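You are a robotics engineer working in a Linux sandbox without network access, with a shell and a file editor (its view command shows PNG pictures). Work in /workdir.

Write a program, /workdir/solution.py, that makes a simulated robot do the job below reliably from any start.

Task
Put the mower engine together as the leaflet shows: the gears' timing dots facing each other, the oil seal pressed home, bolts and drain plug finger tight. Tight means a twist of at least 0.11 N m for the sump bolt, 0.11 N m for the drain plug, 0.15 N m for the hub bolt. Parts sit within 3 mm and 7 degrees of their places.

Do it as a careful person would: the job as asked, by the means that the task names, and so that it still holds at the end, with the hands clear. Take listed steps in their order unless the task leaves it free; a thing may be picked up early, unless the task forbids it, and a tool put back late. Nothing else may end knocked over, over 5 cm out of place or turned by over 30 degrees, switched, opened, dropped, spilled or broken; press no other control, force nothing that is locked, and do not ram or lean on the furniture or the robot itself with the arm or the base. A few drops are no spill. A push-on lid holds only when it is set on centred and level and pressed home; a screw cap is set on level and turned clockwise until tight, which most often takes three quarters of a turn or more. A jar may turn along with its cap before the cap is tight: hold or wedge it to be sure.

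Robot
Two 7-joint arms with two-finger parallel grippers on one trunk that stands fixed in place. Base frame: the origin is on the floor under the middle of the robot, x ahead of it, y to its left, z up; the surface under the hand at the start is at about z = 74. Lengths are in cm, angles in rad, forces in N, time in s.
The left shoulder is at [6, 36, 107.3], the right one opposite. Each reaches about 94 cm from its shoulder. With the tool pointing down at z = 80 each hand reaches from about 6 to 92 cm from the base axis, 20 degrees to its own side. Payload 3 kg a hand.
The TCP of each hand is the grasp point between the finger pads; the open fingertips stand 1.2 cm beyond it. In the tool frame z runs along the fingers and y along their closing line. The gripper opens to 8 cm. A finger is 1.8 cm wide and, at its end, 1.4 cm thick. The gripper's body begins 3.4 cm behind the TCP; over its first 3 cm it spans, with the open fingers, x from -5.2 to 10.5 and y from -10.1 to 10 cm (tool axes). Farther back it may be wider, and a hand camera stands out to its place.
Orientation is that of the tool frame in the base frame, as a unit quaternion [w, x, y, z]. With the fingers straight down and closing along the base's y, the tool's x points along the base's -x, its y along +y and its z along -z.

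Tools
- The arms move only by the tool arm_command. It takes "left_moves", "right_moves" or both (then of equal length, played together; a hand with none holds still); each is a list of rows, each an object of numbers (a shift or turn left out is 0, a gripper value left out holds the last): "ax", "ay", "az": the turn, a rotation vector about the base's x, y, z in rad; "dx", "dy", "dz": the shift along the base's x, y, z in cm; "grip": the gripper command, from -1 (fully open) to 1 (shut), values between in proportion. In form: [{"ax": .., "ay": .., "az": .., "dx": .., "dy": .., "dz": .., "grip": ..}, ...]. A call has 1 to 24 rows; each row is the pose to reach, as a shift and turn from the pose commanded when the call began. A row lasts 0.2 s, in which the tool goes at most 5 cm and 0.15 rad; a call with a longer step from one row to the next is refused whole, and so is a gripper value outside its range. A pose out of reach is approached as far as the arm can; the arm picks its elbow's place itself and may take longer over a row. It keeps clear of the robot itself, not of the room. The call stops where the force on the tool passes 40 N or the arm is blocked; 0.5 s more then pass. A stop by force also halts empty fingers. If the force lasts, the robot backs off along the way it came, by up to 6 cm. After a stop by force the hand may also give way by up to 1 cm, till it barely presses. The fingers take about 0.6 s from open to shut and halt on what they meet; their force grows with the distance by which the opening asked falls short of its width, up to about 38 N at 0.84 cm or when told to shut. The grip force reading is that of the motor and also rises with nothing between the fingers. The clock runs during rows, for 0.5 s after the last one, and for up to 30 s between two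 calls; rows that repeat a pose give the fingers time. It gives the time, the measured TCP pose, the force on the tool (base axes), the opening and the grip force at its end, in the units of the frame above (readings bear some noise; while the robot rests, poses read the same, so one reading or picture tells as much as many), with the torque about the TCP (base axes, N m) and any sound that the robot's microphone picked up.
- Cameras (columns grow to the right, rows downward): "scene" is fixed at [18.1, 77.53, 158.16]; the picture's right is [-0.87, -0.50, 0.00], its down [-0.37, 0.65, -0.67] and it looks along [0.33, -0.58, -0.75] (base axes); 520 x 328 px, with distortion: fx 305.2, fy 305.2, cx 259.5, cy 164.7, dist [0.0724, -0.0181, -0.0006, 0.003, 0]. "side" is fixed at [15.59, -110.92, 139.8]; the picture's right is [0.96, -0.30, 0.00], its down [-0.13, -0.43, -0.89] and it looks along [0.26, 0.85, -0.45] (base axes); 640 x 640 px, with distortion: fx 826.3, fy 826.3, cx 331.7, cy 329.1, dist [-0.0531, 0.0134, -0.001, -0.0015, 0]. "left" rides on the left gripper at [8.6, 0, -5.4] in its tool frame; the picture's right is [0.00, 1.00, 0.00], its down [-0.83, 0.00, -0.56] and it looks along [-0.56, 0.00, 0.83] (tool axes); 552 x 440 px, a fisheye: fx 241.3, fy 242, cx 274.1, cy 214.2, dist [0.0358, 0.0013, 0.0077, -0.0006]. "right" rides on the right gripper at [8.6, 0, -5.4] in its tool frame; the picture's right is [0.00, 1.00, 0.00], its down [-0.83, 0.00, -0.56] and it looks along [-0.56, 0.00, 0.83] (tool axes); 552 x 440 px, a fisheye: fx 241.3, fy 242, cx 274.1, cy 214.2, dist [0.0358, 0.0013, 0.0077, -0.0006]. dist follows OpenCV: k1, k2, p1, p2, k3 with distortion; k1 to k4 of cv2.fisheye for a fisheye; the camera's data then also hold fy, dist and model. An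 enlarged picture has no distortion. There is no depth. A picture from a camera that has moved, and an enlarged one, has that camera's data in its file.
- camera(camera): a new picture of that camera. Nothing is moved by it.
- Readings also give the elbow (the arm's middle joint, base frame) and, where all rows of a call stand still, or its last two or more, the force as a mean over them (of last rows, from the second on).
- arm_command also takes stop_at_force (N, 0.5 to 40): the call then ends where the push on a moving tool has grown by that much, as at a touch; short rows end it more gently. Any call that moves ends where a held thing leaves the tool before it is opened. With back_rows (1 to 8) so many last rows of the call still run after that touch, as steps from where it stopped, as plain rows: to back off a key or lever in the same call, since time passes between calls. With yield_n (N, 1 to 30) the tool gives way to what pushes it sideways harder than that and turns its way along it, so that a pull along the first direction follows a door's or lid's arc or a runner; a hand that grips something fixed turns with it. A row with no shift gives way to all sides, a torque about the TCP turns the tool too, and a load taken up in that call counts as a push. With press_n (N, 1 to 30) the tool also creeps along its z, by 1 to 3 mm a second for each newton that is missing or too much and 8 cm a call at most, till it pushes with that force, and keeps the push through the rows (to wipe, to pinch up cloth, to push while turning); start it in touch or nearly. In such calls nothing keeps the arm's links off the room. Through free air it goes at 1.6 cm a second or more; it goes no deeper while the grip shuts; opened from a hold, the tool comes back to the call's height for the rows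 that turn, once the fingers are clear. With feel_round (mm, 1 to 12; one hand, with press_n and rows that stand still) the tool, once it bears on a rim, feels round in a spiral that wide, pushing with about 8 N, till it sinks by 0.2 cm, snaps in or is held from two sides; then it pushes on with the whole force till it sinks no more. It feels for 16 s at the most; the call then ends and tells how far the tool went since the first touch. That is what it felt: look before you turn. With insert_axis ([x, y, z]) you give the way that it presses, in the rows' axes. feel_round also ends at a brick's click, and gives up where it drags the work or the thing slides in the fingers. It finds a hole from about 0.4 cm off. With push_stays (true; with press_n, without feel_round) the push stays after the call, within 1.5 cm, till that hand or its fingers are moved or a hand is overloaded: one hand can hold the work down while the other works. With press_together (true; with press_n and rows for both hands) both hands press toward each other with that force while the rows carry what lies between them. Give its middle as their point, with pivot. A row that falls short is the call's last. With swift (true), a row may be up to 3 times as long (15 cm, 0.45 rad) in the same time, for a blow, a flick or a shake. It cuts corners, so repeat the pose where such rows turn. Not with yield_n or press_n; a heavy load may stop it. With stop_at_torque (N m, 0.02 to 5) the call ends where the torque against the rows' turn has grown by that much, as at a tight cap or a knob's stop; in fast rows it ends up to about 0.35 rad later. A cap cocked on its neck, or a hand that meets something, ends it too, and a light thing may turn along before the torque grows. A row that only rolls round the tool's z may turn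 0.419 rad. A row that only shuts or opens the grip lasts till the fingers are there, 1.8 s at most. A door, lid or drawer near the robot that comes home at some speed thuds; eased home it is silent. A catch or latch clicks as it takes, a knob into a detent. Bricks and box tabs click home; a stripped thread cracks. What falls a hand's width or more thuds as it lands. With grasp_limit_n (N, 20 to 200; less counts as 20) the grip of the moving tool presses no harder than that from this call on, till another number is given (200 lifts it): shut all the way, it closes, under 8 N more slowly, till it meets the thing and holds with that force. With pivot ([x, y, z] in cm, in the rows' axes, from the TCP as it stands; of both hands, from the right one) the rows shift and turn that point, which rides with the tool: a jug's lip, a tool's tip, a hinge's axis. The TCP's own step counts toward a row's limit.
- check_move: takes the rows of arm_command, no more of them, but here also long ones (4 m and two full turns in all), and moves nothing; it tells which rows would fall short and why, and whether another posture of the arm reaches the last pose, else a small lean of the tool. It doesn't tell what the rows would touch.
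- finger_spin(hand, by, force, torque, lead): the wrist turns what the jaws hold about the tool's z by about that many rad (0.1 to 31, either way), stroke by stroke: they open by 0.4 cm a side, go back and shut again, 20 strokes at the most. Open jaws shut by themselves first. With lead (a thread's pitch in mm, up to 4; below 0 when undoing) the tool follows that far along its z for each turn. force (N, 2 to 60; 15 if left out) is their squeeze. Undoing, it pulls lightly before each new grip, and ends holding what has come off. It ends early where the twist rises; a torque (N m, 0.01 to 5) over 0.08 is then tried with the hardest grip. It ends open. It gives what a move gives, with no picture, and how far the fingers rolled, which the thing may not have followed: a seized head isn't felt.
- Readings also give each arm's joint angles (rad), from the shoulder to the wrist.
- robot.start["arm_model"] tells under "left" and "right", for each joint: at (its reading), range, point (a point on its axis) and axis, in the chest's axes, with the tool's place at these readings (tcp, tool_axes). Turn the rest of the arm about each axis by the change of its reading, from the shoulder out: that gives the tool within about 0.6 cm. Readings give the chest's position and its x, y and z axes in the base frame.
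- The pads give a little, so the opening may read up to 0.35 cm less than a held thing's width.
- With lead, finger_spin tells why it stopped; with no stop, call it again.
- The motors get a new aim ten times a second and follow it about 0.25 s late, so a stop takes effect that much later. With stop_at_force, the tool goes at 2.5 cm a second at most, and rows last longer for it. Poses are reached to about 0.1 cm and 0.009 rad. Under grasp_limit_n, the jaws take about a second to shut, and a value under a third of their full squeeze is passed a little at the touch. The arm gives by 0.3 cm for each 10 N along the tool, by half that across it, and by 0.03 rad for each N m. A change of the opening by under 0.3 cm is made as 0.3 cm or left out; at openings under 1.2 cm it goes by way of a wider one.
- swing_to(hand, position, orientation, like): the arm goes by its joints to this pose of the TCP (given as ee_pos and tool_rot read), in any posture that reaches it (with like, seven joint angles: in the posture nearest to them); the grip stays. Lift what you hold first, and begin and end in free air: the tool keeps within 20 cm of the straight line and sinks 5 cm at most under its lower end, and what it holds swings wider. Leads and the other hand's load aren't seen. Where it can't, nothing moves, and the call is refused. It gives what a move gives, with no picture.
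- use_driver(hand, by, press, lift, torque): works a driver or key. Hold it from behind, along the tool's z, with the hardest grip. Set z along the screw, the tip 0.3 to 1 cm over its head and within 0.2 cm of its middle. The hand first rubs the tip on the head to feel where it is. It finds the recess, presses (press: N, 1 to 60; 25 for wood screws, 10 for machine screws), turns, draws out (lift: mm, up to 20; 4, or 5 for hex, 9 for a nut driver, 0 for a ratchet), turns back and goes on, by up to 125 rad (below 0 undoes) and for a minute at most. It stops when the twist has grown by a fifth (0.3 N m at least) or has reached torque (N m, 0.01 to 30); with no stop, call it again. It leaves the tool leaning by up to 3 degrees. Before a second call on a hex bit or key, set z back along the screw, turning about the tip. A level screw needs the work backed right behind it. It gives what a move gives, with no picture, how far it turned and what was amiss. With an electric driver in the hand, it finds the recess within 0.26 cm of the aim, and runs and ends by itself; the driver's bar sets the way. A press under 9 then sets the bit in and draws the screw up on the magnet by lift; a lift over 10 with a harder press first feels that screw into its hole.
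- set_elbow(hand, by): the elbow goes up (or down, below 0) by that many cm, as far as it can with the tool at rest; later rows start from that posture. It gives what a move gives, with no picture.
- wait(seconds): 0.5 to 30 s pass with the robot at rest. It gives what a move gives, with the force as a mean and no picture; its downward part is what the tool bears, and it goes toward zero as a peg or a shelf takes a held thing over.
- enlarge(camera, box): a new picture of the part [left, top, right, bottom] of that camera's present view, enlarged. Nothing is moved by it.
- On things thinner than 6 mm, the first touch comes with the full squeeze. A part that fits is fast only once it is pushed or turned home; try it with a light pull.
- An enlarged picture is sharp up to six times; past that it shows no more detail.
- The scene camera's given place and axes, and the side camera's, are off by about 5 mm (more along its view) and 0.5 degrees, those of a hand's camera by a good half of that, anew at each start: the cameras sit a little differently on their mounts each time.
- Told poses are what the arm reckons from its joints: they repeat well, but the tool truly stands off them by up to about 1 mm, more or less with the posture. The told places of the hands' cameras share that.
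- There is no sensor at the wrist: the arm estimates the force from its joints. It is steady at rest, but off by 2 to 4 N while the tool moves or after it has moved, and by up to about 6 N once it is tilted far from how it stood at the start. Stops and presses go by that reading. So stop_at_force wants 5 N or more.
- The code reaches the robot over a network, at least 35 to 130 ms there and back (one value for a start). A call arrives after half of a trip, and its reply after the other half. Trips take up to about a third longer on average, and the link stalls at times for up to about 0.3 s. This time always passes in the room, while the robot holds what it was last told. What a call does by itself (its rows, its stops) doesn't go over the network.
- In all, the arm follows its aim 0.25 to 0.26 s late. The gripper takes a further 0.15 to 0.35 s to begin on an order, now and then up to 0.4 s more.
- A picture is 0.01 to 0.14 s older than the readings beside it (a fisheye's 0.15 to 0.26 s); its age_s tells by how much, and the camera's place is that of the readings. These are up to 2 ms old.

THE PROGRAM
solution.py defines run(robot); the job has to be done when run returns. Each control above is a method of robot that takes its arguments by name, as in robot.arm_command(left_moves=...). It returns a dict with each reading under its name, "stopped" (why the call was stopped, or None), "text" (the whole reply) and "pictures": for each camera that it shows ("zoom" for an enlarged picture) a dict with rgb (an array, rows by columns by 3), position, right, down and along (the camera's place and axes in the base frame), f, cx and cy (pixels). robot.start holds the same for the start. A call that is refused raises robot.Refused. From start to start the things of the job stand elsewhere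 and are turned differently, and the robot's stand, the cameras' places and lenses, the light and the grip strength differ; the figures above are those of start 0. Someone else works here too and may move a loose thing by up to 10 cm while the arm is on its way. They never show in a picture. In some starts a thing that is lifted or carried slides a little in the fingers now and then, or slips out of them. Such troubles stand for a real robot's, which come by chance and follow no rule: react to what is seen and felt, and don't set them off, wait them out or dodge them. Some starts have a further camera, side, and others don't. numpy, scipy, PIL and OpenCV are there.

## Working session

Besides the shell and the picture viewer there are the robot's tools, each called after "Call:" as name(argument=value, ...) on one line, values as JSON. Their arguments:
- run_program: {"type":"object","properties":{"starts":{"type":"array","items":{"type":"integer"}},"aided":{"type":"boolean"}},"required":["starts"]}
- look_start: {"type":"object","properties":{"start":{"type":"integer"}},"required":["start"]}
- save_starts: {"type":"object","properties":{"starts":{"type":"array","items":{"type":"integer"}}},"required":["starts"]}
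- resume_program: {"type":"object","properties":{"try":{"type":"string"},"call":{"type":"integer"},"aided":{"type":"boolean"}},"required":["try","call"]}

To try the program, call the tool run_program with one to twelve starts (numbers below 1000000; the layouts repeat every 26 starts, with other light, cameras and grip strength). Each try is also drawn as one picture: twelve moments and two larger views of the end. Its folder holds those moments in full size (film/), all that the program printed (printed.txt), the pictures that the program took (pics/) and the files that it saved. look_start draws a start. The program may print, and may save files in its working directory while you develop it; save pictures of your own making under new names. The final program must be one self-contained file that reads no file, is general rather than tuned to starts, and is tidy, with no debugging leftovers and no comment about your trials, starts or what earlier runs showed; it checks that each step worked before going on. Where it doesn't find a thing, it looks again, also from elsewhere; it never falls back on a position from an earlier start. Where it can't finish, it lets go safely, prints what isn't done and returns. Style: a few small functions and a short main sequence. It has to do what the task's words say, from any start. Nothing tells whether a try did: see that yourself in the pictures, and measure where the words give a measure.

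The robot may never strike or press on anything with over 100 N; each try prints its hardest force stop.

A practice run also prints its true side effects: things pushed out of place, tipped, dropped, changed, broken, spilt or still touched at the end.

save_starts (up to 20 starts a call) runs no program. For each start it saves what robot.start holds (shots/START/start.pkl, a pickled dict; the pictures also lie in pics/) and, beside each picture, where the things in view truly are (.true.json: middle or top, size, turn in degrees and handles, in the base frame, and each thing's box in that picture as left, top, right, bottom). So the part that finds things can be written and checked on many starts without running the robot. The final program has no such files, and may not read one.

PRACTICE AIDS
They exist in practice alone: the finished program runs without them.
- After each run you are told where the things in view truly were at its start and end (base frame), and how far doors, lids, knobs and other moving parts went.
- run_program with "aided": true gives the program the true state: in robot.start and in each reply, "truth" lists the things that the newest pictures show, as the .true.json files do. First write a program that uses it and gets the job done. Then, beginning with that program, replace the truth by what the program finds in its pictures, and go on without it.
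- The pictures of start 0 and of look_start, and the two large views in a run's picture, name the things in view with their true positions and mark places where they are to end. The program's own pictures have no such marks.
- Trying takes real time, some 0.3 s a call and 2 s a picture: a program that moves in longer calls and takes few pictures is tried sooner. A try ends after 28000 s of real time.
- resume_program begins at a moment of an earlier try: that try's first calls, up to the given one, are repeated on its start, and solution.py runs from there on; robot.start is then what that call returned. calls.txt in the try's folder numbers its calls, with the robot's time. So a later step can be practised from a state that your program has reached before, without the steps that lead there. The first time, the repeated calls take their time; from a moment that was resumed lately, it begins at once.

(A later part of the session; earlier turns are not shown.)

```bash
cd /workdir && cat src/e_planning.py src/f_handling.py
```

```text
# ------------------------------------------------------------------------------------- planning

CRUISE = 34
Fit = collections.namedtuple('Fit', 'seats mouth tips width drop spins', defaults=(24,))
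FITS = {  # where a part sits and first meets the engine; how it is gripped, and how far it may slide down by itself
    'crank gear': Fit([(0, 0, 7)], 18.15, 1.28, 3.1, 6, 1),
    'camshaft': Fit([(*CAM, 2.4)], 4.1, 6.2, 1.44, .3, 1),
    'strainer': Fit([(*STRAINER, 5.8)], 7.22, 1.9, 2, .3),
    'governor gear': Fit([(*GOVERNOR, 7)], 10, 1.3, 1.6, .6, 16),
    'washer': Fit([(0, 0, 9.2)], 18.15, .05, 3.8, 6),
    'spool': Fit([(*GOVERNOR, 9.05)], 10, .45, 1.3, .4),
    'dowel': Fit([(*at, 6.8) for at in DOWEL_HOLES], 8, 1.45, 1, .2),
    'gasket': Fit([(0, 0, 8)], 9.2, -.7, .87, .95, 1),
    'cover': Fit([(0, 0, 8.12)], 16.6, 3.5, 4.36, .3, 1),
    'sump bolt': Fit([(*at, 7.72) for at in BOLT_HOLES], 11.1, 4.5, 1.25, 2.2),
    'drain plug': Fit([(*DRAIN, 11.2)], 11.6, 1.45, 1.7, .2, 6),
    'seal': Fit([(0, 0, 18.1)], 18.15, .05, 3.38, .2),
    'pulley': Fit([(0, 0, 13.9)], 18.15, .6, 4.8, 1),
    'hub': Fit([(0, 0, 15.7)], 18.15, 1.9, 5.2, .3),
    'hub bolt': Fit([(0, 0, 18)], 18.9, 2.55, 1.55, .4),
}
THREADED = ('sump bolt', 'drain plug', 'hub bolt')
GASKET_GRIPS, COVER_WEIGHT = [(-7.88, .3), (-7.86, 1.2), (5.07, 2.5)], (-1.6, 2.4, 0)
Grasps = collections.namedtuple('Grasps', 'tools cost width opening')
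Plan = collections.namedtuple('Plan', 'cost hand grasp width opening fetch_joints seat seat_joints')


class Thing:
    """A part, a fixture or an unknown obstacle, and where it is."""

    def __init__(self, kind, frame, model=None):
        self.kind, self.frame, self.model = kind, frame, model or MODELS[kind]
        self.seated = False

    @property
    def place(self):
        return self.frame[:3, 3]

    @property
    def lying(self):
        return tilt_of(self.frame) > .6

    @property
    def round(self):
        return FITS[self.kind].spins == 24 and self.kind not in THREADED

    def rolls(self, frame):
        """The frame with each turn that a hexagon head may have."""
        return frame @ spins(60)[range(-5, 5) if self.kind in THREADED else [0]]

    def blocks(self):
        """Upright prisms from the floor up that cover the thing."""
        lean = math.sin(tilt_of(self.frame))
        for prism in self.model.prisms:
            ends = carry(self.frame, [(x, y, z) for x, y, _ in prism.circles for z in (prism.low, prism.high)])
            radii = np.repeat(prism.circles[:, 2], 2) + .1 * isinstance(prism, Gear)
            circles = np.c_[ends[:, :2], radii][::1 if lean > .1 else 2]
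            yield Prism(circles, 0, (ends[:, 2] + lean * radii).max(), None if lean > .1 else prism.wall)

    def corners(self, margin):
        """Points round the thing, to aim a picture at."""
        middles = carry(self.frame, [(x, y, z) for prism in self.model.prisms for x, y, _ in prism.circles
                                     for z in (prism.low, prism.high)])
        radii = np.array([r for prism in self.model.prisms for r in prism.circles[:, 2] for _ in range(2)])
        ways = np.r_[np.eye(3), -np.eye(3)] @ self.frame[:3, :3].T
        reach = radii[:, None] * [1, 1, 0, 1, 1, 0] + margin
        return (middles[:, None] + reach[..., None] * ways).reshape(-1, 3)


@functools.cache
def hand_skin(opening):
    """Points on the hand, each with the room that it needs."""
    pads = Model(fingers(opening)).skin(.35)
    return np.r_[np.c_[pads, np.where(pads[:, 2] > -1, .03, .12)], np.c_[BODY_SKIN, np.full(len(BODY_SKIN), .3)]]


def sides(blocks, points, reach):
    """For each block near the points: the block, which points, and their level distance from it."""
    low, high = points.min(0) - reach, points.max(0) + reach
    for block in blocks:
        if block.high > low[2] and (abs(np.clip(block.middle, low[:2], high[:2]) - block.middle) < block.radius).all():
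            near = np.flatnonzero(points[:, 2] < block.high + reach)
            near = near[(abs(points[near, :2] - block.middle) < block.radius + reach).all(1)]
            side = block.beside(points[near])
            yield block, near, np.maximum(side, -side - block.wall) if block.wall else side


def crowding(blocks, points, room):
    """A cost for each set of points: it grows as they near the blocks, and is inf where one lacks its room."""
    count, size = points.shape[:2]
    points, cost = points.reshape(-1, 3), np.zeros(count)
    for block, near, side in sides(blocks, points, 2 + room.max()):
        above, gaps = points[near, 2] - block.high, np.full(count, 9.)
        np.minimum.at(gaps, near // size, np.hypot(np.maximum(side, 0), np.maximum(above, 0)) - room[near % size])
        cost += np.where(gaps < 0, np.inf, np.exp(-abs(gaps) / .4))
    return cost


def lift_needed(blocks, points, room):
    """How far each set of points has to rise for every point to have its room above the blocks."""
    count, size = points.shape[:2]
    points, lift = points.reshape(-1, 3), np.zeros(count)
    for block, near, side in sides(blocks, points, room.max()):
        need = room[near % size]
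        np.maximum.at(lift, near // size, (side < need) * (block.high + need - points[near, 2]))
    return lift


def spread(tools, points):
    return points[:, :3] @ tools[:, :3, :3].mT + tools[:, None, :3, 3]


def raised(frames, lifts):
    frames = frames.copy()
    frames[..., 2, 3] += lifts
    return frames


def spins(count):
    return np.array([flat(0, 0, 0, k * 2 * math.pi / count) for k in range(count)])


def upright_grasp(tips, tilt):
    """The tool over the z axis, leaning about its closing line, with its lowest corner at a height."""
    low, aside = 1.2 * math.cos(tilt) + .9 * abs(math.sin(tilt)), 1.2 * abs(math.sin(tilt)) - .9 * math.cos(tilt)
    return pose((math.copysign(max(aside, 0), tilt), 0, tips + low), turn(tilt * Y)) @ DOWN


def standing_grasps(thing):
    fit = FITS[thing.kind]
    for tilt in np.radians([0, 15, -15, 30, -30, 40, -40, 50, -50]):
        grasp = upright_grasp(fit.tips, tilt)
        if thing.kind == 'gasket':
            tools = np.array([flat(*at, 0, side * math.pi / 2) @ grasp for at in GASKET_GRIPS for side in (-1, 1)])
        else:
            tools = spins(6 if thing.kind == 'drain plug' else 24) @ grasp
        sag = .6 * abs(tools[:, :3, 1] @ np.cross(COVER_WEIGHT, Z)) * (thing.kind == 'cover')
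        yield Grasps(tools, 2 * abs(tilt) + sag, fit.width, fit.width + .9)


def lying_grasps(thing, floor):
    """Grasps of a bolt, by its shank or its head, that leave its tip free."""
    shank, flange = thing.model.prisms[1:3]
    local = inv(flat(*thing.place[:2], floor + .08, heading(thing.frame[:3, 2]))) @ thing.frame
    crest, face = carry(local, (0, 0, flange.low))[0] - flange.radius * local[2, 2], carry(local, (0, 0, flange.high))
    for lean in np.radians([50, 40, 30, 15, 0]):
        grasps = upright_grasp(0, lean) @ spins(2)
        corner = carry(grasps[0], (-.9, 0, 1.2))[0]
        if shank.high > 4:
            x = crest - .2 - corner - (2 * flange.radius - .2) * math.tan(lean)
            yield Grasps(inv(local) @ flat(x, 0) @ grasps, 2 * abs(lean - .4), 2 * shank.radius, 2 * shank.radius + .9)
        if lean:
            x, z = face[0] + .1 + 1.8 * math.cos(lean) - corner, max(0, face[2] - 1.8 * math.sin(lean))
            width = FITS[thing.kind].width
            yield Grasps(inv(local) @ flat(x, 0, z) @ grasps, 1.5 + 2 * abs(lean - .6), width, width + .9)


def rough_grasps(thing, floor):
    """Grasps from all sides of a lying thing, good enough to shift it."""
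    skin, length = carry(thing.frame, thing.model.skin(.2)), thing.model.height
    ways = np.r_[grid([.2, .5, .8, 1, 1.2], range(-45, 46, 15), range(-45, 46, 15), [0, 180]),
                 grid([.5], [90], range(-40, 41, 20), [0, 180])]
    share, (skew, lean, flip) = ways[:, 0], np.radians(ways[:, 1:]).T
    tools = np.array([flat(*carry(thing.frame, length * at * Z)[:2], floor + .08, heading(thing.frame[:3, 2]) + yaw)
                      @ upright_grasp(0, tilt) for at, yaw, tilt in zip(share, skew + flip, lean)])
    x, y, z = np.moveaxis(spread(inv(tools), skin), -1, 0)
    between = (abs(x) < 1.05) & (z < 1.35)
    low, high = np.where(between, y, 9).min(1), np.where(between, y, -9).max(1)
    tools[:, :3, 3] += tools[:, :3, 1] * ((low + high) / 2)[:, None]
    openings = np.ceil((high - low + .55) / .3) * .3
    covered = ((abs(x) < .8) & (z < 1.1) & (z > -.6)).sum(1)
    costs = 3 * abs(np.sin(2 * skew)) + abs(lean) + 2 * abs(share - .5) + 60 / (covered + 1)
    for opening in np.unique(openings[(covered > 15) & (openings < 8)]):
        some = (covered > 15) & (openings == opening)
        yield Grasps(inv(thing.frame) @ tools[some], costs[some], None, opening)


class Scene:
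    """What is known of the bench, and the hands that work on it."""

    def __init__(self, hands, bench):
        self.hands, self.bench, self.level = hands, bench, bench[2, 3]
        self.case = Thing('case', bench, CASE)
        self.things = [self.case, Thing('racks', bench, RACKS)]
        self.bare = grid(range(-14, 30, 2), range(-42, 46, 2)) + bench[:2, 3]

    def blocks(self, but=None):
        top = box(-200, 200, -200, 200, 0, self.level)
        return [top, *(block for thing in self.things if thing is not but for block in thing.blocks())]

    def screens(self, but=None):
        return [(thing.model, thing.frame) for thing in self.things if thing is not but]

    def floor(self, point):
        """The height of what a loose thing at this point rests on."""
        return self.level + PLATE.high * (PLATE.beside(carry(inv(self.bench), point)) < .3)

    def reach(self, hand, tools, costs, blocks):
        """Adds the arm's strain to the costs of tool poses; gives the postures at cruising height too."""
        costs, joints, open_ones = costs.copy(), np.zeros((len(tools), 7)), np.flatnonzero(np.isfinite(costs))
        if len(open_ones):
            tools = tools[open_ones]
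            low, strain = hand.arm.postures(tools)
            halfway, between = hand.arm.solve(raised(tools, self.level + 14 - tools[:, 2, 3]), low, 12)
            joints[open_ones], above = hand.arm.solve(raised(tools, self.level + CRUISE - tools[:, 2, 3]), halfway, 20)
            balls = hand.arm.balls(low)
            costs[open_ones] += strain + (between + above) / 2 + crowding(blocks, balls, np.full(balls.shape[1], 6.))
        return costs, joints

    def releases(self, tools, fit, blocks):
        """The lowest free tool poses above these, and their costs."""
        skin = hand_skin(fit.width + .5)
        lifts = lift_needed(blocks, spread(tools, skin), skin[:, 3] + .1)
        tools = raised(tools, lifts)
        cost = crowding(blocks, spread(tools, skin), skin[:, 3]) + .3 * lifts + 3 * np.maximum(0, -tools[:, 2, 0] - .3)
        return tools, np.where(lifts > fit.drop, np.inf, cost)

    def fetches(self, thing, anyhow=False):
        """For each hand and each set of grasps: what they cost, and the postures above them."""
        blocks = self.blocks(thing if thing.lying else None)
        floor = self.floor(thing.place)
        families = (rough_grasps if anyhow else lying_grasps)(thing, floor) if thing.lying else standing_grasps(thing)
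        for grasps in families:
            tools, skin = thing.frame @ grasps.tools, hand_skin(grasps.opening)
            crowd = grasps.cost + crowding(blocks, spread(tools, skin), skin[:, 3])
            for hand in self.hands:
                yield hand, grasps, *self.reach(hand, tools, crowd, blocks)

    def plan(self, thing, seat):
        """The best way for one hand to bring a thing to a seat, or None."""
        fit, blocks, best = FITS[thing.kind], self.blocks(thing), Plan(np.inf, *[None] * 7)
        for hand, grasps, fetch, joints in self.fetches(thing):
            if fetch.min() < best.cost:
                count = len(fetch) if fit.spins == 1 else 2 if thing.lying else 1
                some = np.repeat([k for k in fetch.argsort()[:count] if fetch[k] < best.cost], fit.spins)
                tools = seat @ np.tile(spins(fit.spins), (len(some) // fit.spins, 1, 1)) @ grasps.tools[some]
                tools, cost = self.releases(tools, fit, blocks)
                cost, end_joints = self.reach(hand, tools, cost + fetch[some], blocks)
                k = cost.argmin()
                if cost[k] < best.cost:
                    grasp = grasps.tools[some[k]]
                    best = Plan(cost[k], hand, grasp, *grasps[2:], joints[some[k]], tools[k] @ inv(grasp), end_joints[k])
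        return best if best.hand else None

    def plan_upright(self, tips, opening, sweep=0):
        """The best hand, pose and posture with the fingertips at a point and room to turn clockwise by sweep."""
        tools, skin, blocks = pose(tips + 1.2 * Z) @ spins(36) @ DOWN, hand_skin(opening), self.blocks()
        crowd, options = crowding(blocks, spread(tools, skin), skin[:, 3]), []
        windows = (np.arange(36)[:, None] - np.arange(-1, math.ceil(sweep / rad(10)) + 1)) % 36
        for hand in self.hands:
            costs, joints = self.reach(hand, tools, crowd, blocks)
            jumps = abs(np.diff(joints[windows], axis=1)).max((1, 2)) > .6
            costs = np.where(jumps, np.inf, costs[windows].max(1) + costs[windows].mean(1))
            k = costs.argmin()
            options.append((costs[k] + .3 * (abs(hand.tool[1, 3]) > 55), hand, tools[k], joints[k]))
        cost, *way = min(options, key=lambda option: option[0])
        if cost == np.inf:
            raise Trouble('no hand gets there')
        return way

    def clearings(self, thing):
        """Spots of bare bench top, the roomiest and handiest first."""
        spots = np.c_[self.bare, np.full(len(self.bare), self.level)]
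        room = np.min([block.beside(spots) + 4 * (block.high < self.level + 4) for block in self.blocks(thing)[1:]], 0)
        worth = 2 * np.minimum(room, thing.model.radius + 11) - .08 * norm(spots - thing.place, axis=1)
        worth -= .15 * abs(spots[:, 0] - 52) + .1 * abs(spots[:, 1])
        chosen = []
        for spot in spots[np.argsort(-worth)]:
            if len(chosen) < 5 and all(norm(spot - other) > 9 for other in chosen):
                chosen.append(spot)
        return chosen

    def plan_shift(self, thing, seat, skip=0):
        """A way to set a thing down at a place from where it can be brought to its seat, or None."""
        options = sorted(((cost, hand, grasps.tools[k], *grasps[2:], joints[k])
                          for hand, grasps, costs, joints in self.fetches(thing, True)
                          for k, cost in enumerate(costs) if cost == costs.min() < np.inf), key=lambda way: way[0])
        start, blocks = thing.frame, self.blocks(thing)
        foot = pose((*carry(start, thing.model.height / 2 * Z)[:2], self.floor(thing.place)))
        for cost, hand, grasp, width, opening, joints in (options * (skip + 1))[skip:skip + 3]:
            for spot in self.clearings(thing):
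                frames, skin = pose(spot) @ spins(12) @ inv(foot) @ start, hand_skin(opening + .5)
                tools = frames @ grasp
                costs, ends = self.reach(hand, tools, crowding(blocks, spread(tools, skin), skin[:, 3]), blocks)
                for k in np.argsort(costs + abs(ends - joints).max(1) / 4)[:min(3, np.isfinite(costs).sum())]:
                    thing.frame = frames[k]
                    onward, thing.frame = self.plan(thing, seat), start
                    if onward:
                        return Plan(cost + onward.cost, hand, grasp, width, opening, joints, frames[k], ends[k])
        return None


# ------------------------------------------------------------------------------------- handling

def rise(scene, hand):
    gap = scene.level + CRUISE - hand.tool[2, 3]
    if gap > 1:
        lifts = np.minimum([.4, 1, 2, 3.5, 6, *range(9, int(gap) + 8, 4)], gap)
        hand.send(np.outer(lifts[:np.argmax(lifts) + 1], [0, 0, 1, 0, 0, 0]))


def park(scene, hand):
    goal = pose((30, math.copysign(62, hand.arm.shoulder[1]), scene.level + CRUISE + 4)) @ DOWN
    if norm(goal[:3, 3] - hand.tool[:3, 3]) > 3:
        rise(scene, hand)
        hand.swing(goal, hand.arm.postures(goal[None])[0][0])


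def fly(scene, hand, tool, joints):
    """Bring a hand to cruising height above a pose; the other hand makes room first."""
    rise(scene, hand)
    for other in scene.hands:
        if other is not hand:
            park(scene, other)
    hand.swing(raised(tool, scene.level + CRUISE - tool[2, 3]), joints)


def lower(scene, hand, goal, opening=None, last=0.):
    """Down to a pose: briskly through free air, guarded near things and over the last stretch."""
    skin = hand_skin(round(hand.opening, 1))
    brisk = max(last, scene.level + 11 - goal[2, 3], lift_needed(scene.blocks(), spread(goal[None], skin), skin[:, 3] + 2)[0])
    if hand.tool[2, 3] > goal[2, 3] + brisk + 1:
        hand.move(raised(goal, brisk), stride=4, grip=opening)
    elif opening:
        hand.grip(opening)
    if norm(goal[:3, 3] - hand.tool[:3, 3]) > .15 and hand.creep(goal) > .3:
        raise Trouble('the hand met something on its way down')


def locate(scene, thing, views, span=1., sweep=None):
    """Fit a resting thing to the pictures, within span of where it was thought to be."""
    model, screens, centre = thing.model, scene.screens(thing), (0, 0, thing.model.height / 2)
    sweep = sweep or min(.3, span / model.radius / 4 * (1 + 2 * thing.lying))
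    angles = np.linspace(-sweep, sweep, max(7, int(sweep / .05))) if thing.lying or not thing.round else [0]
    frames = [turned(thing.frame, angle * Z, carry(thing.frame, centre)) for angle in angles]
    steps = np.linspace(-span, span, 21)
    frame = likeliest(model, views, frames, grid(steps, steps, [0]), span / 10, screens, .03 / span)
    if thing.kind in THREADED:
        frame = likeliest(model, views, thing.rolls(frame), grid(*[steps[9:12]] * 2, [0]), span / 10, screens)
    spin, reach = .08 * (not thing.round), max(.12, span / 6)
    if thing.lying:
        axes, middle = laid(frame)[:3, [2, 1, 0]], carry(frame, centre)
        rest = flat(0, 0, scene.floor(middle), heading(frame[:3, 2])) @ model.on_side @ inv(laid(frame)) @ frame
        rest = shifted(rest, (middle - carry(rest, centre)) * [1, 1, 0])
        frame, share = refine(model, views, frame, (.2, .2, .15, spin, .05, .05), reach, screens, axes, centre)
        rest, other = refine(model, views, rest, (.2, .2, .01, spin, 0, .05), reach + .1, screens, axes, centre)
        frame, share = laid(rest if other > share - .08 else frame), max(share, other)
    else:
        frame, share = refine(model, views, frame, (.2, .2, .05, 0, 0, spin), reach, screens)
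    if share < .35:
        raise Trouble(f'the {thing.kind} is not where it was')
    thing.frame = frame


def pick(scene, thing, plan):
    hand, views = plan.hand, []
    fly(scene, hand, thing.frame @ plan.grasp, plan.fetch_joints)
    for height, opening, span in ((11, 8, 1.2), (3.5, None, .3)):
        lower(scene, hand, raised(thing.frame @ plan.grasp, height), opening)
        views.append(hand.look(thing.corners(span + .4)))
        locate(scene, thing, views, span)
    hand.grip(plan.opening)
    if hand.creep(thing.frame @ plan.grasp, stride=.5) > .25:
        raise Trouble(f'the fingers did not get down round the {thing.kind}')
    soft = thing.kind == 'seal'
    hand.grip(2.1 if soft else 0, grasp_limit_n=20 if thing.kind == 'gasket' else 200)
    if hand.opening < .4 or plan.width and not plan.width - .45 - 2 * soft < hand.opening < plan.width + .35:
        raise Trouble(f'the fingers missed the {thing.kind}')
    grasp = inv(thing.frame) @ hand.tool
    scene.things.remove(thing)
    return grasp


def ferry(scene, hand, thing, grasp, goal, joints):
    """Carry the held thing to above a tool pose, as low as the things on the way allow."""
    start, end = hand.reading('joint angles'), hand.arm.solve(goal[None], joints[None])[0][0]
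    legs = math.ceil(max(norm(goal[:3, 3] - hand.tool[:3, 3]) / 9, abs(end - start).max() / .5))
    postures = np.linspace(start, end, 6 * legs + 1)
    tools = hand.arm.forward(postures)[0]
    tools[0], tools[-1] = hand.aim, goal
    tools[:-1, 2, 3] = hand.aim[2, 3]
    points = np.r_[hand_skin(round(hand.opening, 1))[:, :3], carry(inv(grasp), thing.model.skin(.8))]
    balls = hand.arm.balls(hand.arm.solve(tools, postures)[0])
    lifts = np.maximum(lift_needed(scene.blocks(), spread(tools, points), np.full(len(points), 1.8)),
                       lift_needed(scene.blocks(), balls, np.full(balls.shape[1], 6.)))
    heights = np.maximum.accumulate(tools[:, 2, 3] + lifts)[[*range(6, len(tools), 6), -1]]
    tools = raised(tools[::6], heights - tools[::6, 2, 3])
    postures = hand.arm.solve(tools, postures[::6])[0]
    if not (hand.move(tools[0], stride=1) and all(map(hand.swing, tools[1:], postures[1:]))):
        raise Trouble(f'the {thing.kind} slipped out')


def regard(scene, hand, thing, grasp):
    """Look at the held thing; returns the tool's true pose in the thing's frame."""
    across = unit(grasp[:, 1] * [1, 1, 0, 0])
    squash = np.eye(4) - np.outer(across, across) * (thing.kind == 'seal') * (1 - (hand.opening + .05) / FITS['seal'].width)
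    thing.frame, model = hand.tool @ inv(grasp) @ squash, thing.model
    view, screens, centre = hand.look(thing.corners(.8)), scene.screens(), grasp[:3, 3]
    views = [view.reddened() if thing.kind == 'gasket' else view]
    side, up = hand.tool[:3, 1], thing.frame[:3, 2]
    axes, spin = np.c_[unit(np.cross(side, up)), side, up], .06 * (not thing.round)

    def fitted(frame, tilt, handicap):
        slack = (.15, .06, .1, .4 * tilt, tilt, spin)
        frame, share = refine(model, views, frame, slack, .15 + model.radius * tilt, screens, axes, centre)
        return share - handicap, frame

    shifts = grid(np.linspace(-.3, .3, 7), np.linspace(-.15, .15, 5), (-.1, 0, .1)) @ axes.T
    near = likeliest(model, views, thing.rolls(thing.frame), shifts, .1, screens, .2)
    fits = [fitted(near, 0, 0), fitted(near, .06, .06)]
    if max(fit[0] for fit in fits) < .7:
        turns = grid([0], np.linspace(-.3, .3, 9), np.linspace(-.18, .18, 9) if model.radius > 5 else [0]) @ axes.T
        frames = [turned(frame, vector, hand.tool[:3, 3]) for vector in turns for frame in thing.rolls(thing.frame)]
        shifts = grid(np.linspace(-.6, .6, 9), [0], np.linspace(-1.2, .3, 11)) @ axes.T
        fits.append(fitted(likeliest(model, views, frames, shifts, .15 + model.radius / 50, screens), .06, .1))
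    share, frame = max(fits, key=lambda fit: fit[0])
    thing.frame = frame @ inv(squash)
    if share < .35:
        raise Trouble(f'the {thing.kind} is not seen in the hand')
    return inv(thing.frame) @ hand.tool


def sight_case(scene, hand, near, held=()):
    """How far from its known place this hand sees the engine, round a point."""
    views = [hand.look(), hand.look(near + 4 * grid((-1, 1), (-1, 1), (0,)))]
    target = next((thing for thing in scene.things if thing.kind == 'cover' and thing.seated), scene.case)
    screens = scene.screens(target) + [(thing.model, thing.frame) for thing in held]
    shifts = grid(*[np.linspace(-.4, .4, 11)] * 2, (-.12, 0, .12))
    frame = likeliest(target.model, views, [target.frame], shifts, .08, screens, .1)
    frame, share = refine(target.model, views, frame, (.1, .1, .06, 0, 0, 0), .12, screens)
    return (frame[:3, 3] - target.place) * (share > .3)


def insert(scene, thing, plan, grasp):
    """Carry the held thing over its seat, line it up and lower it; returns how far it stays above its goal."""
    hand, fit = plan.hand, FITS[thing.kind]
    depth = max(0, scene.level + fit.mouth - plan.seat[2, 3])
    goal = plan.seat @ grasp
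    ferry(scene, hand, thing, grasp, raised(goal, depth + .8), plan.seat_joints)
    for nudge in .12 * np.array([0 * X, 0 * X, X, -X, Y, -Y]):
        lower(scene, hand, raised(goal, depth + .8), last=2)
        grasp = regard(scene, hand, thing, grasp)
        mouth = (*plan.seat[:2, 3], scene.level + min(fit.mouth, 11))
        seat = turned(plan.seat, rotation_between(plan.seat, thing.frame)[2] * (fit.spins in (6, 24)) * Z, plan.seat[:3, 3])
        goal = shifted(seat, sight_case(scene, hand, mouth, [thing]) + nudge) @ grasp
        hand.move(raised(goal, depth + .4), stride=.5)
        left = hand.creep(goal, 10, .25)
        if left < max(.15, min(.5, depth - .5)):
            return left
    raise Trouble(f'the {thing.kind} does not go in')


def shift(scene, thing, plan):
    """Set a thing down at a handier place."""
    hand, grasp = plan.hand, pick(scene, thing, plan)
    ferry(scene, hand, thing, grasp, raised(plan.seat @ grasp, 2), plan.seat_joints)
    lower(scene, hand, raised(plan.seat @ grasp, 1.5))
    hand.creep(raised(plan.seat @ grasp, .1), stride=.4)
    hand.grip(hand.opening + 1.5)
    thing.frame = plan.seat
    scene.things.append(thing)
```

```bash
cd /workdir && cat src/g_survey.py; for f in dev/prelude.py dev/lib.py dev/svy.py dev/y1.py dev/guess0.py dev/x5.py dev/x6.py dev/build.py; do echo "#### $f"; cat $f; done
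```

```text
# --------------------------------------------------------------------------------------- survey

BENCH_LEVEL = 74


def vantage(scene, hands, eye, points, tilts=(0, 15), height=CRUISE):
    """Take a picture of the points from about above eye, with the hand that gets there most easily."""
    options = []
    for hand in hands:
        ways = grid(tilts, range(0, 360, 30), (0, 7, 14))
        back = unit(hand.arm.shoulder[:2] + (45, 0) - eye[:2])
        tools = np.array([pose(axes=turn(rad(yaw) * Z) @ turn(rad(tilt) * Y)) @ DOWN for tilt, yaw, _ in ways])
        tools[:, :2, 3] = eye[:2] + ways[:, 2:] * back - (tools @ hand.camera)[:, :2, 3]
        tools[:, 2, 3] = scene.level + height
        framed = np.array([hand.framed(hand.view_from(tool).pixels(points)).mean() for tool in tools])
        costs, joints = scene.reach(hand, tools, 10 * (1 - framed) + ways[:, 2] / 4, scene.blocks())
        costs += .3 * abs(joints - hand.reading('joint angles')).max(1)
        k = costs.argmin()
        options.append((costs[k] + .8 * (abs(hand.tool[1, 3]) > 55), hand, tools[k], joints[k]))
    cost, hand, tool, joints = min(options, key=lambda option: option[0])
    if cost == np.inf:
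        raise Trouble('no hand can look there')
    fly(scene, hand, tool, joints)
    if height < CRUISE or hand.opening < 7.5:
        hand.move(tool, grip=8)
    return hand.look(points)


def ring(middle, radius):
    return middle + radius * spins(12)[:, :3, 0]


def spot_case(views):
    """The bench frame, roughly: the crankcase stands on the largest patch of yellow."""
    xs, ys = np.arange(20, 100, .5), np.arange(-55, 55, .5)
    spots, yellow = grid(xs, ys, [BENCH_LEVEL]), 0
    for view in views:
        red, green, blue = view.sample(view.pixels(spots).reshape(len(xs), -1, 2)).reshape(-1, 3).T
        yellow += (green - blue > np.maximum(.27 * green, 2.5 * abs(red - green))) & view.sees(spots)
    mass = cv2.GaussianBlur(cv2.blur(np.minimum(yellow, 1).astype('f4').reshape(len(xs), -1), (44, 39)), (0, 0), 6)
    frames = [flat(*spots[mass.argmax()], yaw) @ flat(*-PLATE.middle) for yaw in np.linspace(-.3, .3, 11)]
    frame = likeliest(CASE, views, frames, grid(*[np.linspace(-9, 9, 55)] * 2, (-1, 0, 1)), .33, pull=.005)
    return refine(CASE, views, frame, (.5, .5, .5, 0, 0, .03), .5)


def find_case(scene):
    views = [hand.look() for hand in scene.hands]
    for y in (0, -25, 25, None):
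        frame, share = spot_case(views)
        if share > .45:
            return frame
        if y is not None:
            vantage(scene, scene.hands, np.array([45, y]), ring(np.array([55, y, BENCH_LEVEL]), 20))
            views = [min(scene.hands, key=lambda hand: abs(hand.tool[1, 3] - y)).look()]
    raise Trouble('the engine is not in sight')


def fit_mount(views, bench):
    """The bench frame from pictures of the crankcase from several sides; corrects the views' mount."""
    shifts, rows, seen = grid(*[np.linspace(-1.8, 1.8, 25)] * 2, np.linspace(-1.5, 1.5, 5)), [.3 * np.eye(6)[3:]], [0 * Z]
    for view in views:
        frame = likeliest(CASE, [view], [bench], shifts, .2, pull=.01)
        frame, share = refine(CASE, [view], frame, (.3, .3, .5, 0, 0, .02), .3)
        rows.append(3 * share ** 2 * np.c_[np.eye(3), -view.told[:3, :3]])
        seen.append(3 * share ** 2 * (frame - bench)[:3, 3])
    shift, mount = np.linalg.lstsq(np.concatenate(rows), np.concatenate(seen))[0].reshape(2, 3)
    for view in views:
        view.set_mount(view.mount + np.r_[mount, 0, 0, 0])
    frame, share = refine(CASE, views, shifted(bench, shift), (.5, .5, .5, 0, 0, .02, .3, .3, .5, .008, .008, .008), .3)
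    if share < .5:
        raise Trouble('the engine does not show clearly')
    return frame


def pad_offset(view, tool, opening):
    """How far from their true place the camera sees the dark faces of the finger pads."""
    pads = Model([box(side * (opening / 2 + .066), side * (opening / 2 + 1.005), -.5, 1, 0, .75, seen='top')
                  for side in (-1, 1)], .05)
    frame = tool @ pose(axes=np.c_[Y, Z, X])
    near = likeliest(pads, [view], [frame], grid(*[np.linspace(-.4, .4, 17)] * 3), .05, pull=.1)
    seen, share = refine(pads, [view], near, (.2, .2, .2), .12)
    return (seen - frame)[:3, 3] * (share > .6)


def calibrate(scene):
    """Correct both cameras' mounts by the crankcase and the hand's own fingers; gives the bench frame."""
    frames, middle = [], carry(scene.bench, (-1, 2, 8))
    for hand in scene.hands:
        views = [vantage(scene, [hand], middle + aside, ring(middle, 11), [tilt], 27)
                 for aside, tilt in (((-17, 0, 0), -10), ((0, 13, 0), 0), ((-2, 0, 0), 35), ((0, -13, 0), 0))]
        frame, whole = fit_mount(views, scene.bench), hand.look()
        for _ in range(5):
            offset = pad_offset(View(whole.lens, views[0].mount), hand.tool, hand.opening)
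            views[0].mount[:3] -= offset @ whole.told[:3, :3]
            frame = refine(CASE, views, frame, (.2, .2, .2, 0, 0, .005, 0, 0, 0, .005, .005, .005), .2)[0]
        hand.mount = views[0].mount
        frames.append(frame)
    return flat(*np.mean(frames, 0)[:3, 3], heading(np.mean(frames, 0)[:3, 0]))


def overview(scene):
    """Pictures of the whole work area."""
    spots = [(x, y, 0) for y, xs in ((-33, (-4, 16)), (-8, (16, -4)), (16, (-4, 16)), (41, (16, -4))) for x in xs]
    return [vantage(scene, scene.hands, carry(scene.bench, (1.6 * x - 7.6, 1.2 * y, 0)), ring(carry(scene.bench, (x, y, 0)), 20))
            for x, y, _ in spots]
#### dev/prelude.py


# ===================================================================================== DEV ONLY
import pickle, time, os, sys, traceback
_print = print
def print(*a, **k):
    with open('log.txt', 'a') as g: _print(*a, file=g)
    if a and str(a[0]).startswith(('TROUBLE', 'Not done', 'Done', 'SUM')): _print(*a, flush=True)
np.set_printoptions(precision=3, suppress=True, linewidth=200)
def _show(T): return f'{T[:3,3]-_S["origin"]} yaw {np.degrees(heading(T[:3,0])):.1f} axis {T[:3,2]}'
_S = dict(origin=np.zeros(3), n=0, k=0, fits=[], verbose=True)
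class Logged:
    def __init__(s, robot, start=None):
        s._r, s.Refused, s.start = robot, robot.Refused, start or robot.start
    def __getattr__(s, name):
        f = getattr(s._r, name)
        def call(**kw):
            try: r = f(**kw)
            except s.Refused as e:
                print('   REFUSED', name, {k: v for k, v in kw.items() if not k.endswith('moves')}, e); raise
            _S['n'] += 1; _S['last'] = r
            if name in ('enlarge', 'camera'):
                if r.get('truth'):
                    with open('truth.pkl', 'ab') as g: pickle.dump((_S['n'], r['truth']), g)
                for p in r['pictures'].values(): p['call'] = _S['n']
                return r
            h = kw.get('hand') or ('left' if 'left_moves' in kw else 'right')
            notes = [l for l in r['text'].split('\n') if not l.startswith(('left_', 'right_', 't:', 'chest', 'stops so')) and 'joints allow' not in l]
            if name == 'check_move': print('   check', notes); return r
            if _S['verbose'] or notes:
                R = Rotation.from_quat(np.roll(r[h + '_tool_rot'], -1)).as_matrix()
                rows = kw.get(h + '_moves'); opt = {k: v for k, v in kw.items() if not k.endswith('moves') and k not in ('hand', 'position', 'orientation', 'like')}
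                ask = '' if not rows else f'{len(rows)}x' + str([round(rows[-1].get(k, 0), 2) for k in ('dx', 'dy', 'dz', 'ax', 'ay', 'az')]) + (f' g{4-4*rows[-1]["grip"]:.1f}' if 'grip' in rows[-1] else '')
                jd = f' dq {np.abs(np.array(kw["like"])-r[h+"_joint angles"]).max():.2f} q {r[h+"_joint angles"]}' if 'like' in kw else ''
                print(f'   {_S["n"]} t{r["t"]:.0f} {name[:5]} {h[0]} {ask} {opt or ""} -> {np.round(np.array(r[h+"_ee_pos"])-_S["origin"],2).tolist()} side {np.degrees(heading(R[:,0])):.0f} tilt {np.degrees(np.arccos(min(1,-R[2,2]))):.1f} F{r[h+"_wrist_force"]} M{r[h+"_ft_torque"]} o{r[h+"_opening"]} g{r[h+"_grasp_force"]}{jd}', *[n[:260] for n in notes])
            return r
        return call
def _name(model):
    return next((k for k, m in MODELS.items() if m is model), 'case' if model is CASE else 'other')
def _overlay(view, model, T, screens):
    im = np.ascontiguousarray((255 * (view.rgb / 255.) ** .7).astype('u1'))
    P, n, _ = view.model_edges(model, T, screens)
    if len(P):
        px = view.pixels(P); sc = view.scale(T[:3, 3]); off, ok = view.match(px, n, max(2, .05 * sc))
        for u, o, f in zip(px, off, ok):
            cv2.circle(im, (int(u[0] * 16), int(u[1] * 16)), 14, (0, 255, 0) if f and abs(o) < max(1, .025 * sc) else (255, 0, 255), -1, cv2.LINE_AA, 4)
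    return im
_refine = refine
def refine(model, views, frame, slack, reach=.3, screens=(), *a, **k):
    T, share = _refine(model, views, frame, slack, reach, screens, *a, **k)
    if _S.get('quiet'): return T, share
    _S['k'] += 1; tag = f'fit_{_S["n"]:04d}_{_S["k"]:03d}_{_name(model).replace(" ", "")}'
    print(f'  {tag} share {share:.2f} at {_show(T)} moved {T[:3,3]-frame[:3,3]} turned {np.degrees(rotation_between(frame,T))}')
    cv2.imwrite(tag + '.jpg', _overlay(views[-1], model, T, screens)[..., ::-1], [1, 85])
    return T, share
_look = Hand.look
def _logged_look(s, *a, **k):
    v = _look(s, *a, **k)
    with open('views.pkl', 'ab') as f: pickle.dump(dict(call=_S['n'], hand=s.name, tool=s.tool, opening=s.opening, mount=s.mount.copy(), lens={k: x for k, x in v.lens.items() if k != 'rgb'}), f)
    return v
Hand.look = _logged_look
def truth(robot, *names):
    r = robot.camera(camera='scene')
    seen = {(t['name'], tuple(t['centre'])): t for t in (r.get('truth') or [])}
    print('  TRUTH', [(t['name'], np.round(np.array(t['centre']) - _S['origin'], 2).tolist(), t['yaw'] + 90, t['tilt']) for t in seen.values() if any(n in t['name'] for n in names)])
def checkpoint(scene, **extra):
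    things = [(t.kind, t.frame, t.seated, None if t.kind in MODELS or t.kind in ('case', 'racks') else [(p.circles, p.low, p.high) for p in t.model.prisms]) for t in scene.things]
    pickle.dump(dict(n=_S['n'], bench=scene.bench, things=things, mounts=[h.mount for h in scene.hands], extra=extra), open(f'state_{_S["n"]:04d}.pkl', 'wb'))
    print('CHECKPOINT', _S['n'], extra)
def restore(robot, path, layout):
    st = pickle.load(open(path, 'rb')); _S['n'] = st['n']
    robot = Logged(robot, pickle.load(open(f'/workdir/shots/{layout}/start.pkl', 'rb')))
    readings = dict(robot.start); hands = [Hand(robot, n, readings) for n in ('left', 'right')]
    for h, m in zip(hands, st['mounts']): h.mount = m
    scene = Scene(hands, st['bench']); _S['origin'] = st['bench'][:3, 3]
    for kind, frame, seated, prisms in st['things'][2:]:
        t = Thing(kind, frame, prisms and Model([Prism(*p) for p in prisms])); t.seated = seated; scene.things.append(t)
    hands[0].call('wait', seconds=.5)
    for h in hands: h.aim = h.tool
    return robot, scene, st['extra']
#### dev/lib.py
"""dev: load all src modules into one namespace + drawing helpers"""
import sys,glob,pickle,re,time
sys.path.insert(0,'/workdir/dev')
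for f in sorted(glob.glob('/workdir/src/[a-y]_*.py')):
    exec(compile(open(f).read(),f,'exec'),globals())
from vw import load,mont
np.set_printoptions(precision=3,suppress=True,linewidth=170)
def qpose(s): q=s['q']; return pose(s['p'],Rotation.from_quat([q[1],q[2],q[3],q[0]]).as_matrix())
def overlay(view,items,screens=(),crop=None,size=None):
    im=view.rgb.copy()
    allp=[]
    k=1 if crop is None else 2
    im=cv2.resize(im,None,fx=k,fy=k,interpolation=cv2.INTER_CUBIC)
    for model,T in items:
        P,n,_=view.model_edges(model,T,screens)
        if not len(P): continue
        px=view.pixels(P); off,ok=view.match(px,n,max(2,.05*view.scale(T[:3,3]))); allp.append(px)
        for u,o,f in zip(px,off,ok):
            u=(u+.5)*k-.5
            cv2.circle(im,(int(u[0]*16),int(u[1]*16)),12,(0,255,0) if f and abs(o)<max(1,.025*view.scale(T[:3,3])) else (255,0,255),-1,cv2.LINE_AA,4)
    if crop is not None and allp:
        p=np.concatenate(allp)*k; c=(p.min(0)+p.max(0))/2; h=(p.max(0)-p.min(0)).max()/2*crop+10
        im=cv2.getRectSubPix(im,(int(2*h),int(2*h)),tuple(map(float,c)))
    return im
def show(T): return f'{T[:3,3]} yaw {np.degrees(heading(T[:3,0])):.2f} axis {T[:3,2]}'
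import json
def truths(n):
    T={}
    for f in glob.glob(f'/workdir/shots/{n}/pics/*.true.json'):
        d=json.load(open(f))
        for t in (d if isinstance(d,list) else d['things']): T[(t['name'],tuple(t['centre']))]=t
    return list(T.values())
def true_bench(n):
    g=[t for t in truths(n) if 'gasket' in t['name']][0]['centre']; return flat(g[0]-8.1,g[1]+26.6,74)
def start(n): return pickle.load(open(f'/workdir/shots/{n}/start.pkl','rb'))
import os
def run_views(run, mounts=None):
    """call number -> View of each look of a run"""
    d=rundir(run); logs=[]
    with open(d+'/views.pkl','rb') as f:
        while True:
            try: logs.append(pickle.load(f))
            except EOFError: break
    pics=[(p,json.load(open(p[:-4]+'.json'))) for p in sorted(glob.glob(d+'/pics/*.png'),key=lambda p:int(p.split('/')[-1].split('_')[0])) if re.search('zoom|left|right',p.split('/')[-1])]
    out={}
    for l in logs[::-1]:
        while pics:
            p,j=pics.pop()
            if np.allclose(j['position'],l['lens']['position'],atol=.02) and abs(j['f']-l['lens']['f'])<.5: break
        else: raise KeyError(l['call'])
        v=View({**l['lens'],'rgb':np.ascontiguousarray(cv2.imread(p)[...,::-1])},l['mount'],[(Model(HAND_BODY+fingers(l['opening'])),l['tool'])])
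        v.tool,v.hand,v.call=l['tool'],l['hand'],l['call']; out[l['call']]=v
    return dict(sorted(out.items()))
def state(run,n): return pickle.load(open(rundir(run)+f'/state_{n:04d}.pkl','rb'))
def survey_run(n): return sorted(glob.glob(f'/workdir/runs/03[4-9]_start{n}'))[-1].split('/')[-1]
def rundir(run): return sorted(glob.glob(f'/workdir/runs/{run}*'),key=len)[0]
#### dev/svy.py
"""survey test data: calibrated views + truths"""
from lib import *
NAMES={'crank gear':'crank gear','camshaft':'camshaft','governor gear':'governor gear','governor spool':'spool','oil strainer':'strainer','thrust washer':'washer','dowel pin':'dowel','sump gasket':'gasket','sump cover':'cover','drive pulley':'pulley','drive hub':'hub','oil seal':'seal','sump bolt':'sump bolt','hub bolt':'hub bolt','drain plug':'drain plug'}
def run_truths(run):
    T={}
    with open(rundir(run)+'/truth.pkl','rb') as f:
        while True:
            try:
                for t in pickle.load(f)[1]: T[(t['name'],tuple(t['centre']))]=t
            except EOFError: return list(T.values())
def survey_data(n):
    p=f'/tmp/svy_{survey_run(n)}.pkl'; vs=list(run_views(survey_run(n)).values())
    if not os.path.exists(p):
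        B=spot_case(vs[:2])[0]; mounts={}; Ts=[]
        for h in ('left','right'):
            views=[v for v in vs[2:11] if v.hand==h and 'model' not in v.lens and v.tool[2,3]<104]; whole=[v for v in vs[:2] if v.hand==h][0]
            for v in views: v.set_mount(np.zeros(6))
            T=fit_mount(views,B); tool=shifted(whole.tool,whole.told[:3,3]-carry(whole.tool,CAMERA_PLACE))
            for _ in range(5):
                views[0].mount[:3]-=pad_offset(View(whole.lens,views[0].mount),tool,8.)@whole.told[:3,:3]
                T,sh=refine(CASE,views,T,(.2,.2,.2,0,0,.005,0,0,0,.005,.005,.005),.2)
            mounts[h]=views[0].mount; Ts.append(T); print(n,h,round(sh,2),T[:3,3]-true_bench(n)[:3,3])
        pickle.dump((flat(*np.mean(Ts,0)[:3,3],heading(np.mean(Ts,0)[:3,0])),mounts),open(p,'wb'))
    B,mounts=pickle.load(open(p,'rb'))
    for v in vs: v.set_mount(mounts[v.hand])
    r=type('R',(),{'start':start(n)}); hands=[Hand(r,h,dict(r.start)) for h in ('left','right')]
    return Scene(hands,B),vs[-8:],run_truths(survey_run(n))
DONE=(0,2,4,5,9,11,12)
#### dev/y1.py
def run(robot):
    robot = Logged(robot); readings = dict(robot.start)
    hands = [Hand(robot, n, readings) for n in ('left', 'right')]
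    try:
        scene = Scene(hands, flat(55, 0, BENCH_LEVEL))
        scene = Scene(hands, find_case(scene)); print('rough', scene.bench[:3, 3])
        scene = Scene(hands, calibrate(scene)); print('bench', scene.bench[:3, 3], np.degrees(heading(scene.bench[:3, 0])), [h.mount for h in hands])
        _S['origin'] = scene.bench[:3, 3]; checkpoint(scene)
        overview(scene); checkpoint(scene)
    except (Trouble, robot.Refused) as e:
        print('TROUBLE', e)
#### dev/guess0.py
def guess0(hands,B=None):
    sc=Scene(hands,flat(52.98,2.76,73.96) if B is None else B); z=sc.level
    def add(k,x,y,h=0,yaw=-90): sc.things.append(Thing(k,flat(x,y,z+h,rad(yaw+90))))
    add('crank gear',74.43,35.13,0,-44); add('camshaft',45.16,25.63,0,4); add('governor gear',70.9,15.2,0,104); add('spool',64.6,13.25)
    add('strainer',42.7,-25.3); add('washer',39.5,-18.5,1.4); add('dowel',38.4,-10.7); add('dowel',75.2,-19.3)
    add('gasket',62.7,-26.17,1.2); add('cover',47.37,42.68,0,-100.3); add('pulley',73.2,25); add('hub',55.8,26.7); add('seal',70.29,-2.47)
    add('drain plug',47.1,-34.6,3.55)
    def bolt(k,c,yaw,tilt,half):
        T=flat(*c,rad(yaw))@pose(axes=turn(rad(tilt)*Y)); sc.things.append(Thing(k,T@pose((0,0,-half))))
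    for c,yaw in BOLTS0: bolt('sump bolt',c,yaw,83,2.58)
    bolt('hub bolt',(49.7,12.4,z+1.0),162.9,80,0)
    leaf=Model([box(24+k,50,-24,24,0,2.2*k+2.2) for k in range(12)])
    sc.things.append(Thing('leaflet',sc.bench,leaf))
    return sc
BOLTS0=[((40.7,-7.6,74.62),-63),((35.9,-24.2,74.62),6),((35.1,-35.5,74.62),-121),((38.5,-2.5,74.62),165)]
#### dev/x5.py
def fix_bolts(scene):
    g = guess0(scene.hands, scene.bench)
    scene.things = [t for t in scene.things if 'bolt' not in t.kind] + [t for t in g.things if 'bolt' in t.kind]
def spin(hand, **kw):
    hand.note_aim(hand.tool, hand.call('finger_spin', hand=hand.name, **kw)); hand.aim = hand.tool
def relook(scene, hand, thing, span=2.):
    views = [hand.look(thing.corners(span + 2))]
    locate(scene, thing, views, span, math.pi); locate(scene, thing, views, .4)
def insert0(robot, scene, thing, k):
    seat = scene.bench @ flat(*FITS[thing.kind].seats[k]); plan = scene.plan(thing, seat)
    if not plan:
        plan = scene.plan_shift(thing, seat); print('shift', plan.cost, plan.hand.name, plan.opening, _show(plan.seat))
        shift(scene, thing, plan); plan.hand.move(raised(plan.hand.tool, 9)); relook(scene, plan.hand, thing)
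        plan = scene.plan(thing, seat)
    hand = plan.hand
    print('plan', plan.cost, hand.name, plan.width, plan.seat[2, 3] - seat[2, 3])
    grasp = pick(scene, thing, plan)
    print('left', insert(scene, thing, plan, grasp)); truth(robot, thing.kind)
    hand.grip(2 * thing.model.radius + .8); truth(robot, thing.kind); hand.move(raised(hand.tool, 2.5), stride=.5)
    thing.frame = seat; thing.seated = True; scene.things.append(thing)
    v = [hand.look(thing.corners(1))]
    T = likeliest(thing.model, v, thing.rolls(seat), grid(*[np.linspace(-.3, .3, 5)] * 2, np.linspace(-.3, .3, 3)), .15, scene.screens(thing))
    refine(thing.model, v, T, (.1, .1, .2, 0, 0, .1), .2, scene.screens(thing))
    rise(scene, hand); checkpoint(scene)
#### dev/x6.py
def screw0(robot, scene, thing, count, angle=120, pitch=.125, torque=.25):
    fit = FITS[thing.kind]
    hand, tool, joints = scene.plan_upright(thing.place + fit.tips * Z, fit.width + 1.1, rad(angle - 10))
    fly(scene, hand, tool, joints); lower(scene, hand, raised(tool, 2.5), fit.width + 1.2)
    tool = shifted(tool, sight_case(scene, hand, thing.place + 3 * Z))
    hand.creep(tool, stride=.5); truth(robot, thing.kind); stops = 0
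    for k in range(count):
        stop = hand.stroke(raised(tool, -min(k * pitch * angle / 360, .72)), fit.width + 1., rad(angle), torque)
        if stop or k % 6 == 0: truth(robot, thing.kind)
        stops += stop
        if stops > 3: break
    hand.grip(fit.width + 1.2); hand.move(raised(hand.tool, 2.5)); see0(scene, hand, thing, .9); rise(scene, hand); checkpoint(scene)
def see0(scene, hand, thing, span=.5):
    v = [hand.look(thing.corners(1.5))]
    T = likeliest(thing.model, v, thing.rolls(thing.frame), grid(*[np.linspace(-.1, .1, 3)] * 2, np.linspace(-span, span, 13)), .1, scene.screens(thing))
    thing.frame[2, 3] = refine(thing.model, v, T, (.05, .05, .2, 0, 0, .1), .15, scene.screens(thing))[0][2, 3]
def put0(robot, scene, kind):
    print('=====', kind)
    thing = next(t for t in scene.things if t.kind == kind and not t.seated)
    seat = scene.bench @ flat(*FITS[kind].seats[0]); plan = scene.plan(thing, seat); hand = plan.hand
    print('plan', plan.cost, hand.name, plan.width, plan.seat[2, 3] - seat[2, 3])
    grasp = pick(scene, thing, plan)
    print('left', insert(scene, thing, plan, grasp)); truth(robot, kind)
    hand.grip(FITS[kind].width + .9); truth(robot, kind); hand.move(raised(hand.tool, 2.5), stride=.5)
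    thing.frame = raised(seat, -4.7 * (kind == 'seal')); thing.seated = True; scene.things.append(thing)
    see0(scene, hand, thing, .8); rise(scene, hand); checkpoint(scene)
    return thing
def seal0(robot, scene, seal):
    hand, tool, joints = scene.plan_upright(carry(scene.bench, (0, 0, 14.8)), 2.9)
    fly(scene, hand, tool, joints); lower(scene, hand, raised(tool, 4.5), 4)
    tool = shifted(tool, sight_case(scene, hand, seal.place))
    hand.grip(2.65); hand.creep(raised(tool, -1.3), 10, .25); truth(robot, 'seal')
    for f in (15, 30):
        hand.send(np.zeros((10, 6)), press_n=f); truth(robot, 'seal')
    hand.send(np.zeros((5, 6)), press_n=2); hand.move(raised(hand.tool, 5), stride=.7); hand.grip(6); truth(robot, 'seal')
    see0(scene, hand, seal, .8); rise(scene, hand); checkpoint(scene)
def run(robot):
    robot, scene, _ = restore(robot, '/workdir/runs/026_start0/state_0621.pkl', 0)
    try:
        seal = put0(robot, scene, 'seal')
        seal0(robot, scene, seal)
        put0(robot, scene, 'pulley'); put0(robot, scene, 'hub')
    except (Trouble, robot.Refused) as e:
        print('TROUBLE', e)
#### dev/build.py
"""build.py [experiment.py ...]: solution.py = src (+ prelude + experiment files)"""
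import sys,glob
s=''.join(open(f).read() for f in sorted(glob.glob('/workdir/src/[a-z]_*.py')))
if len(sys.argv)>1: s+=open('/workdir/dev/prelude.py').read()+''.join('\n'+open('/workdir/dev/'+f).read() for f in sys.argv[1:])
compile(s,'solution.py','exec'); open('/workdir/solution.py','w').write(s); print(len(s.split('\n')),'lines')
```

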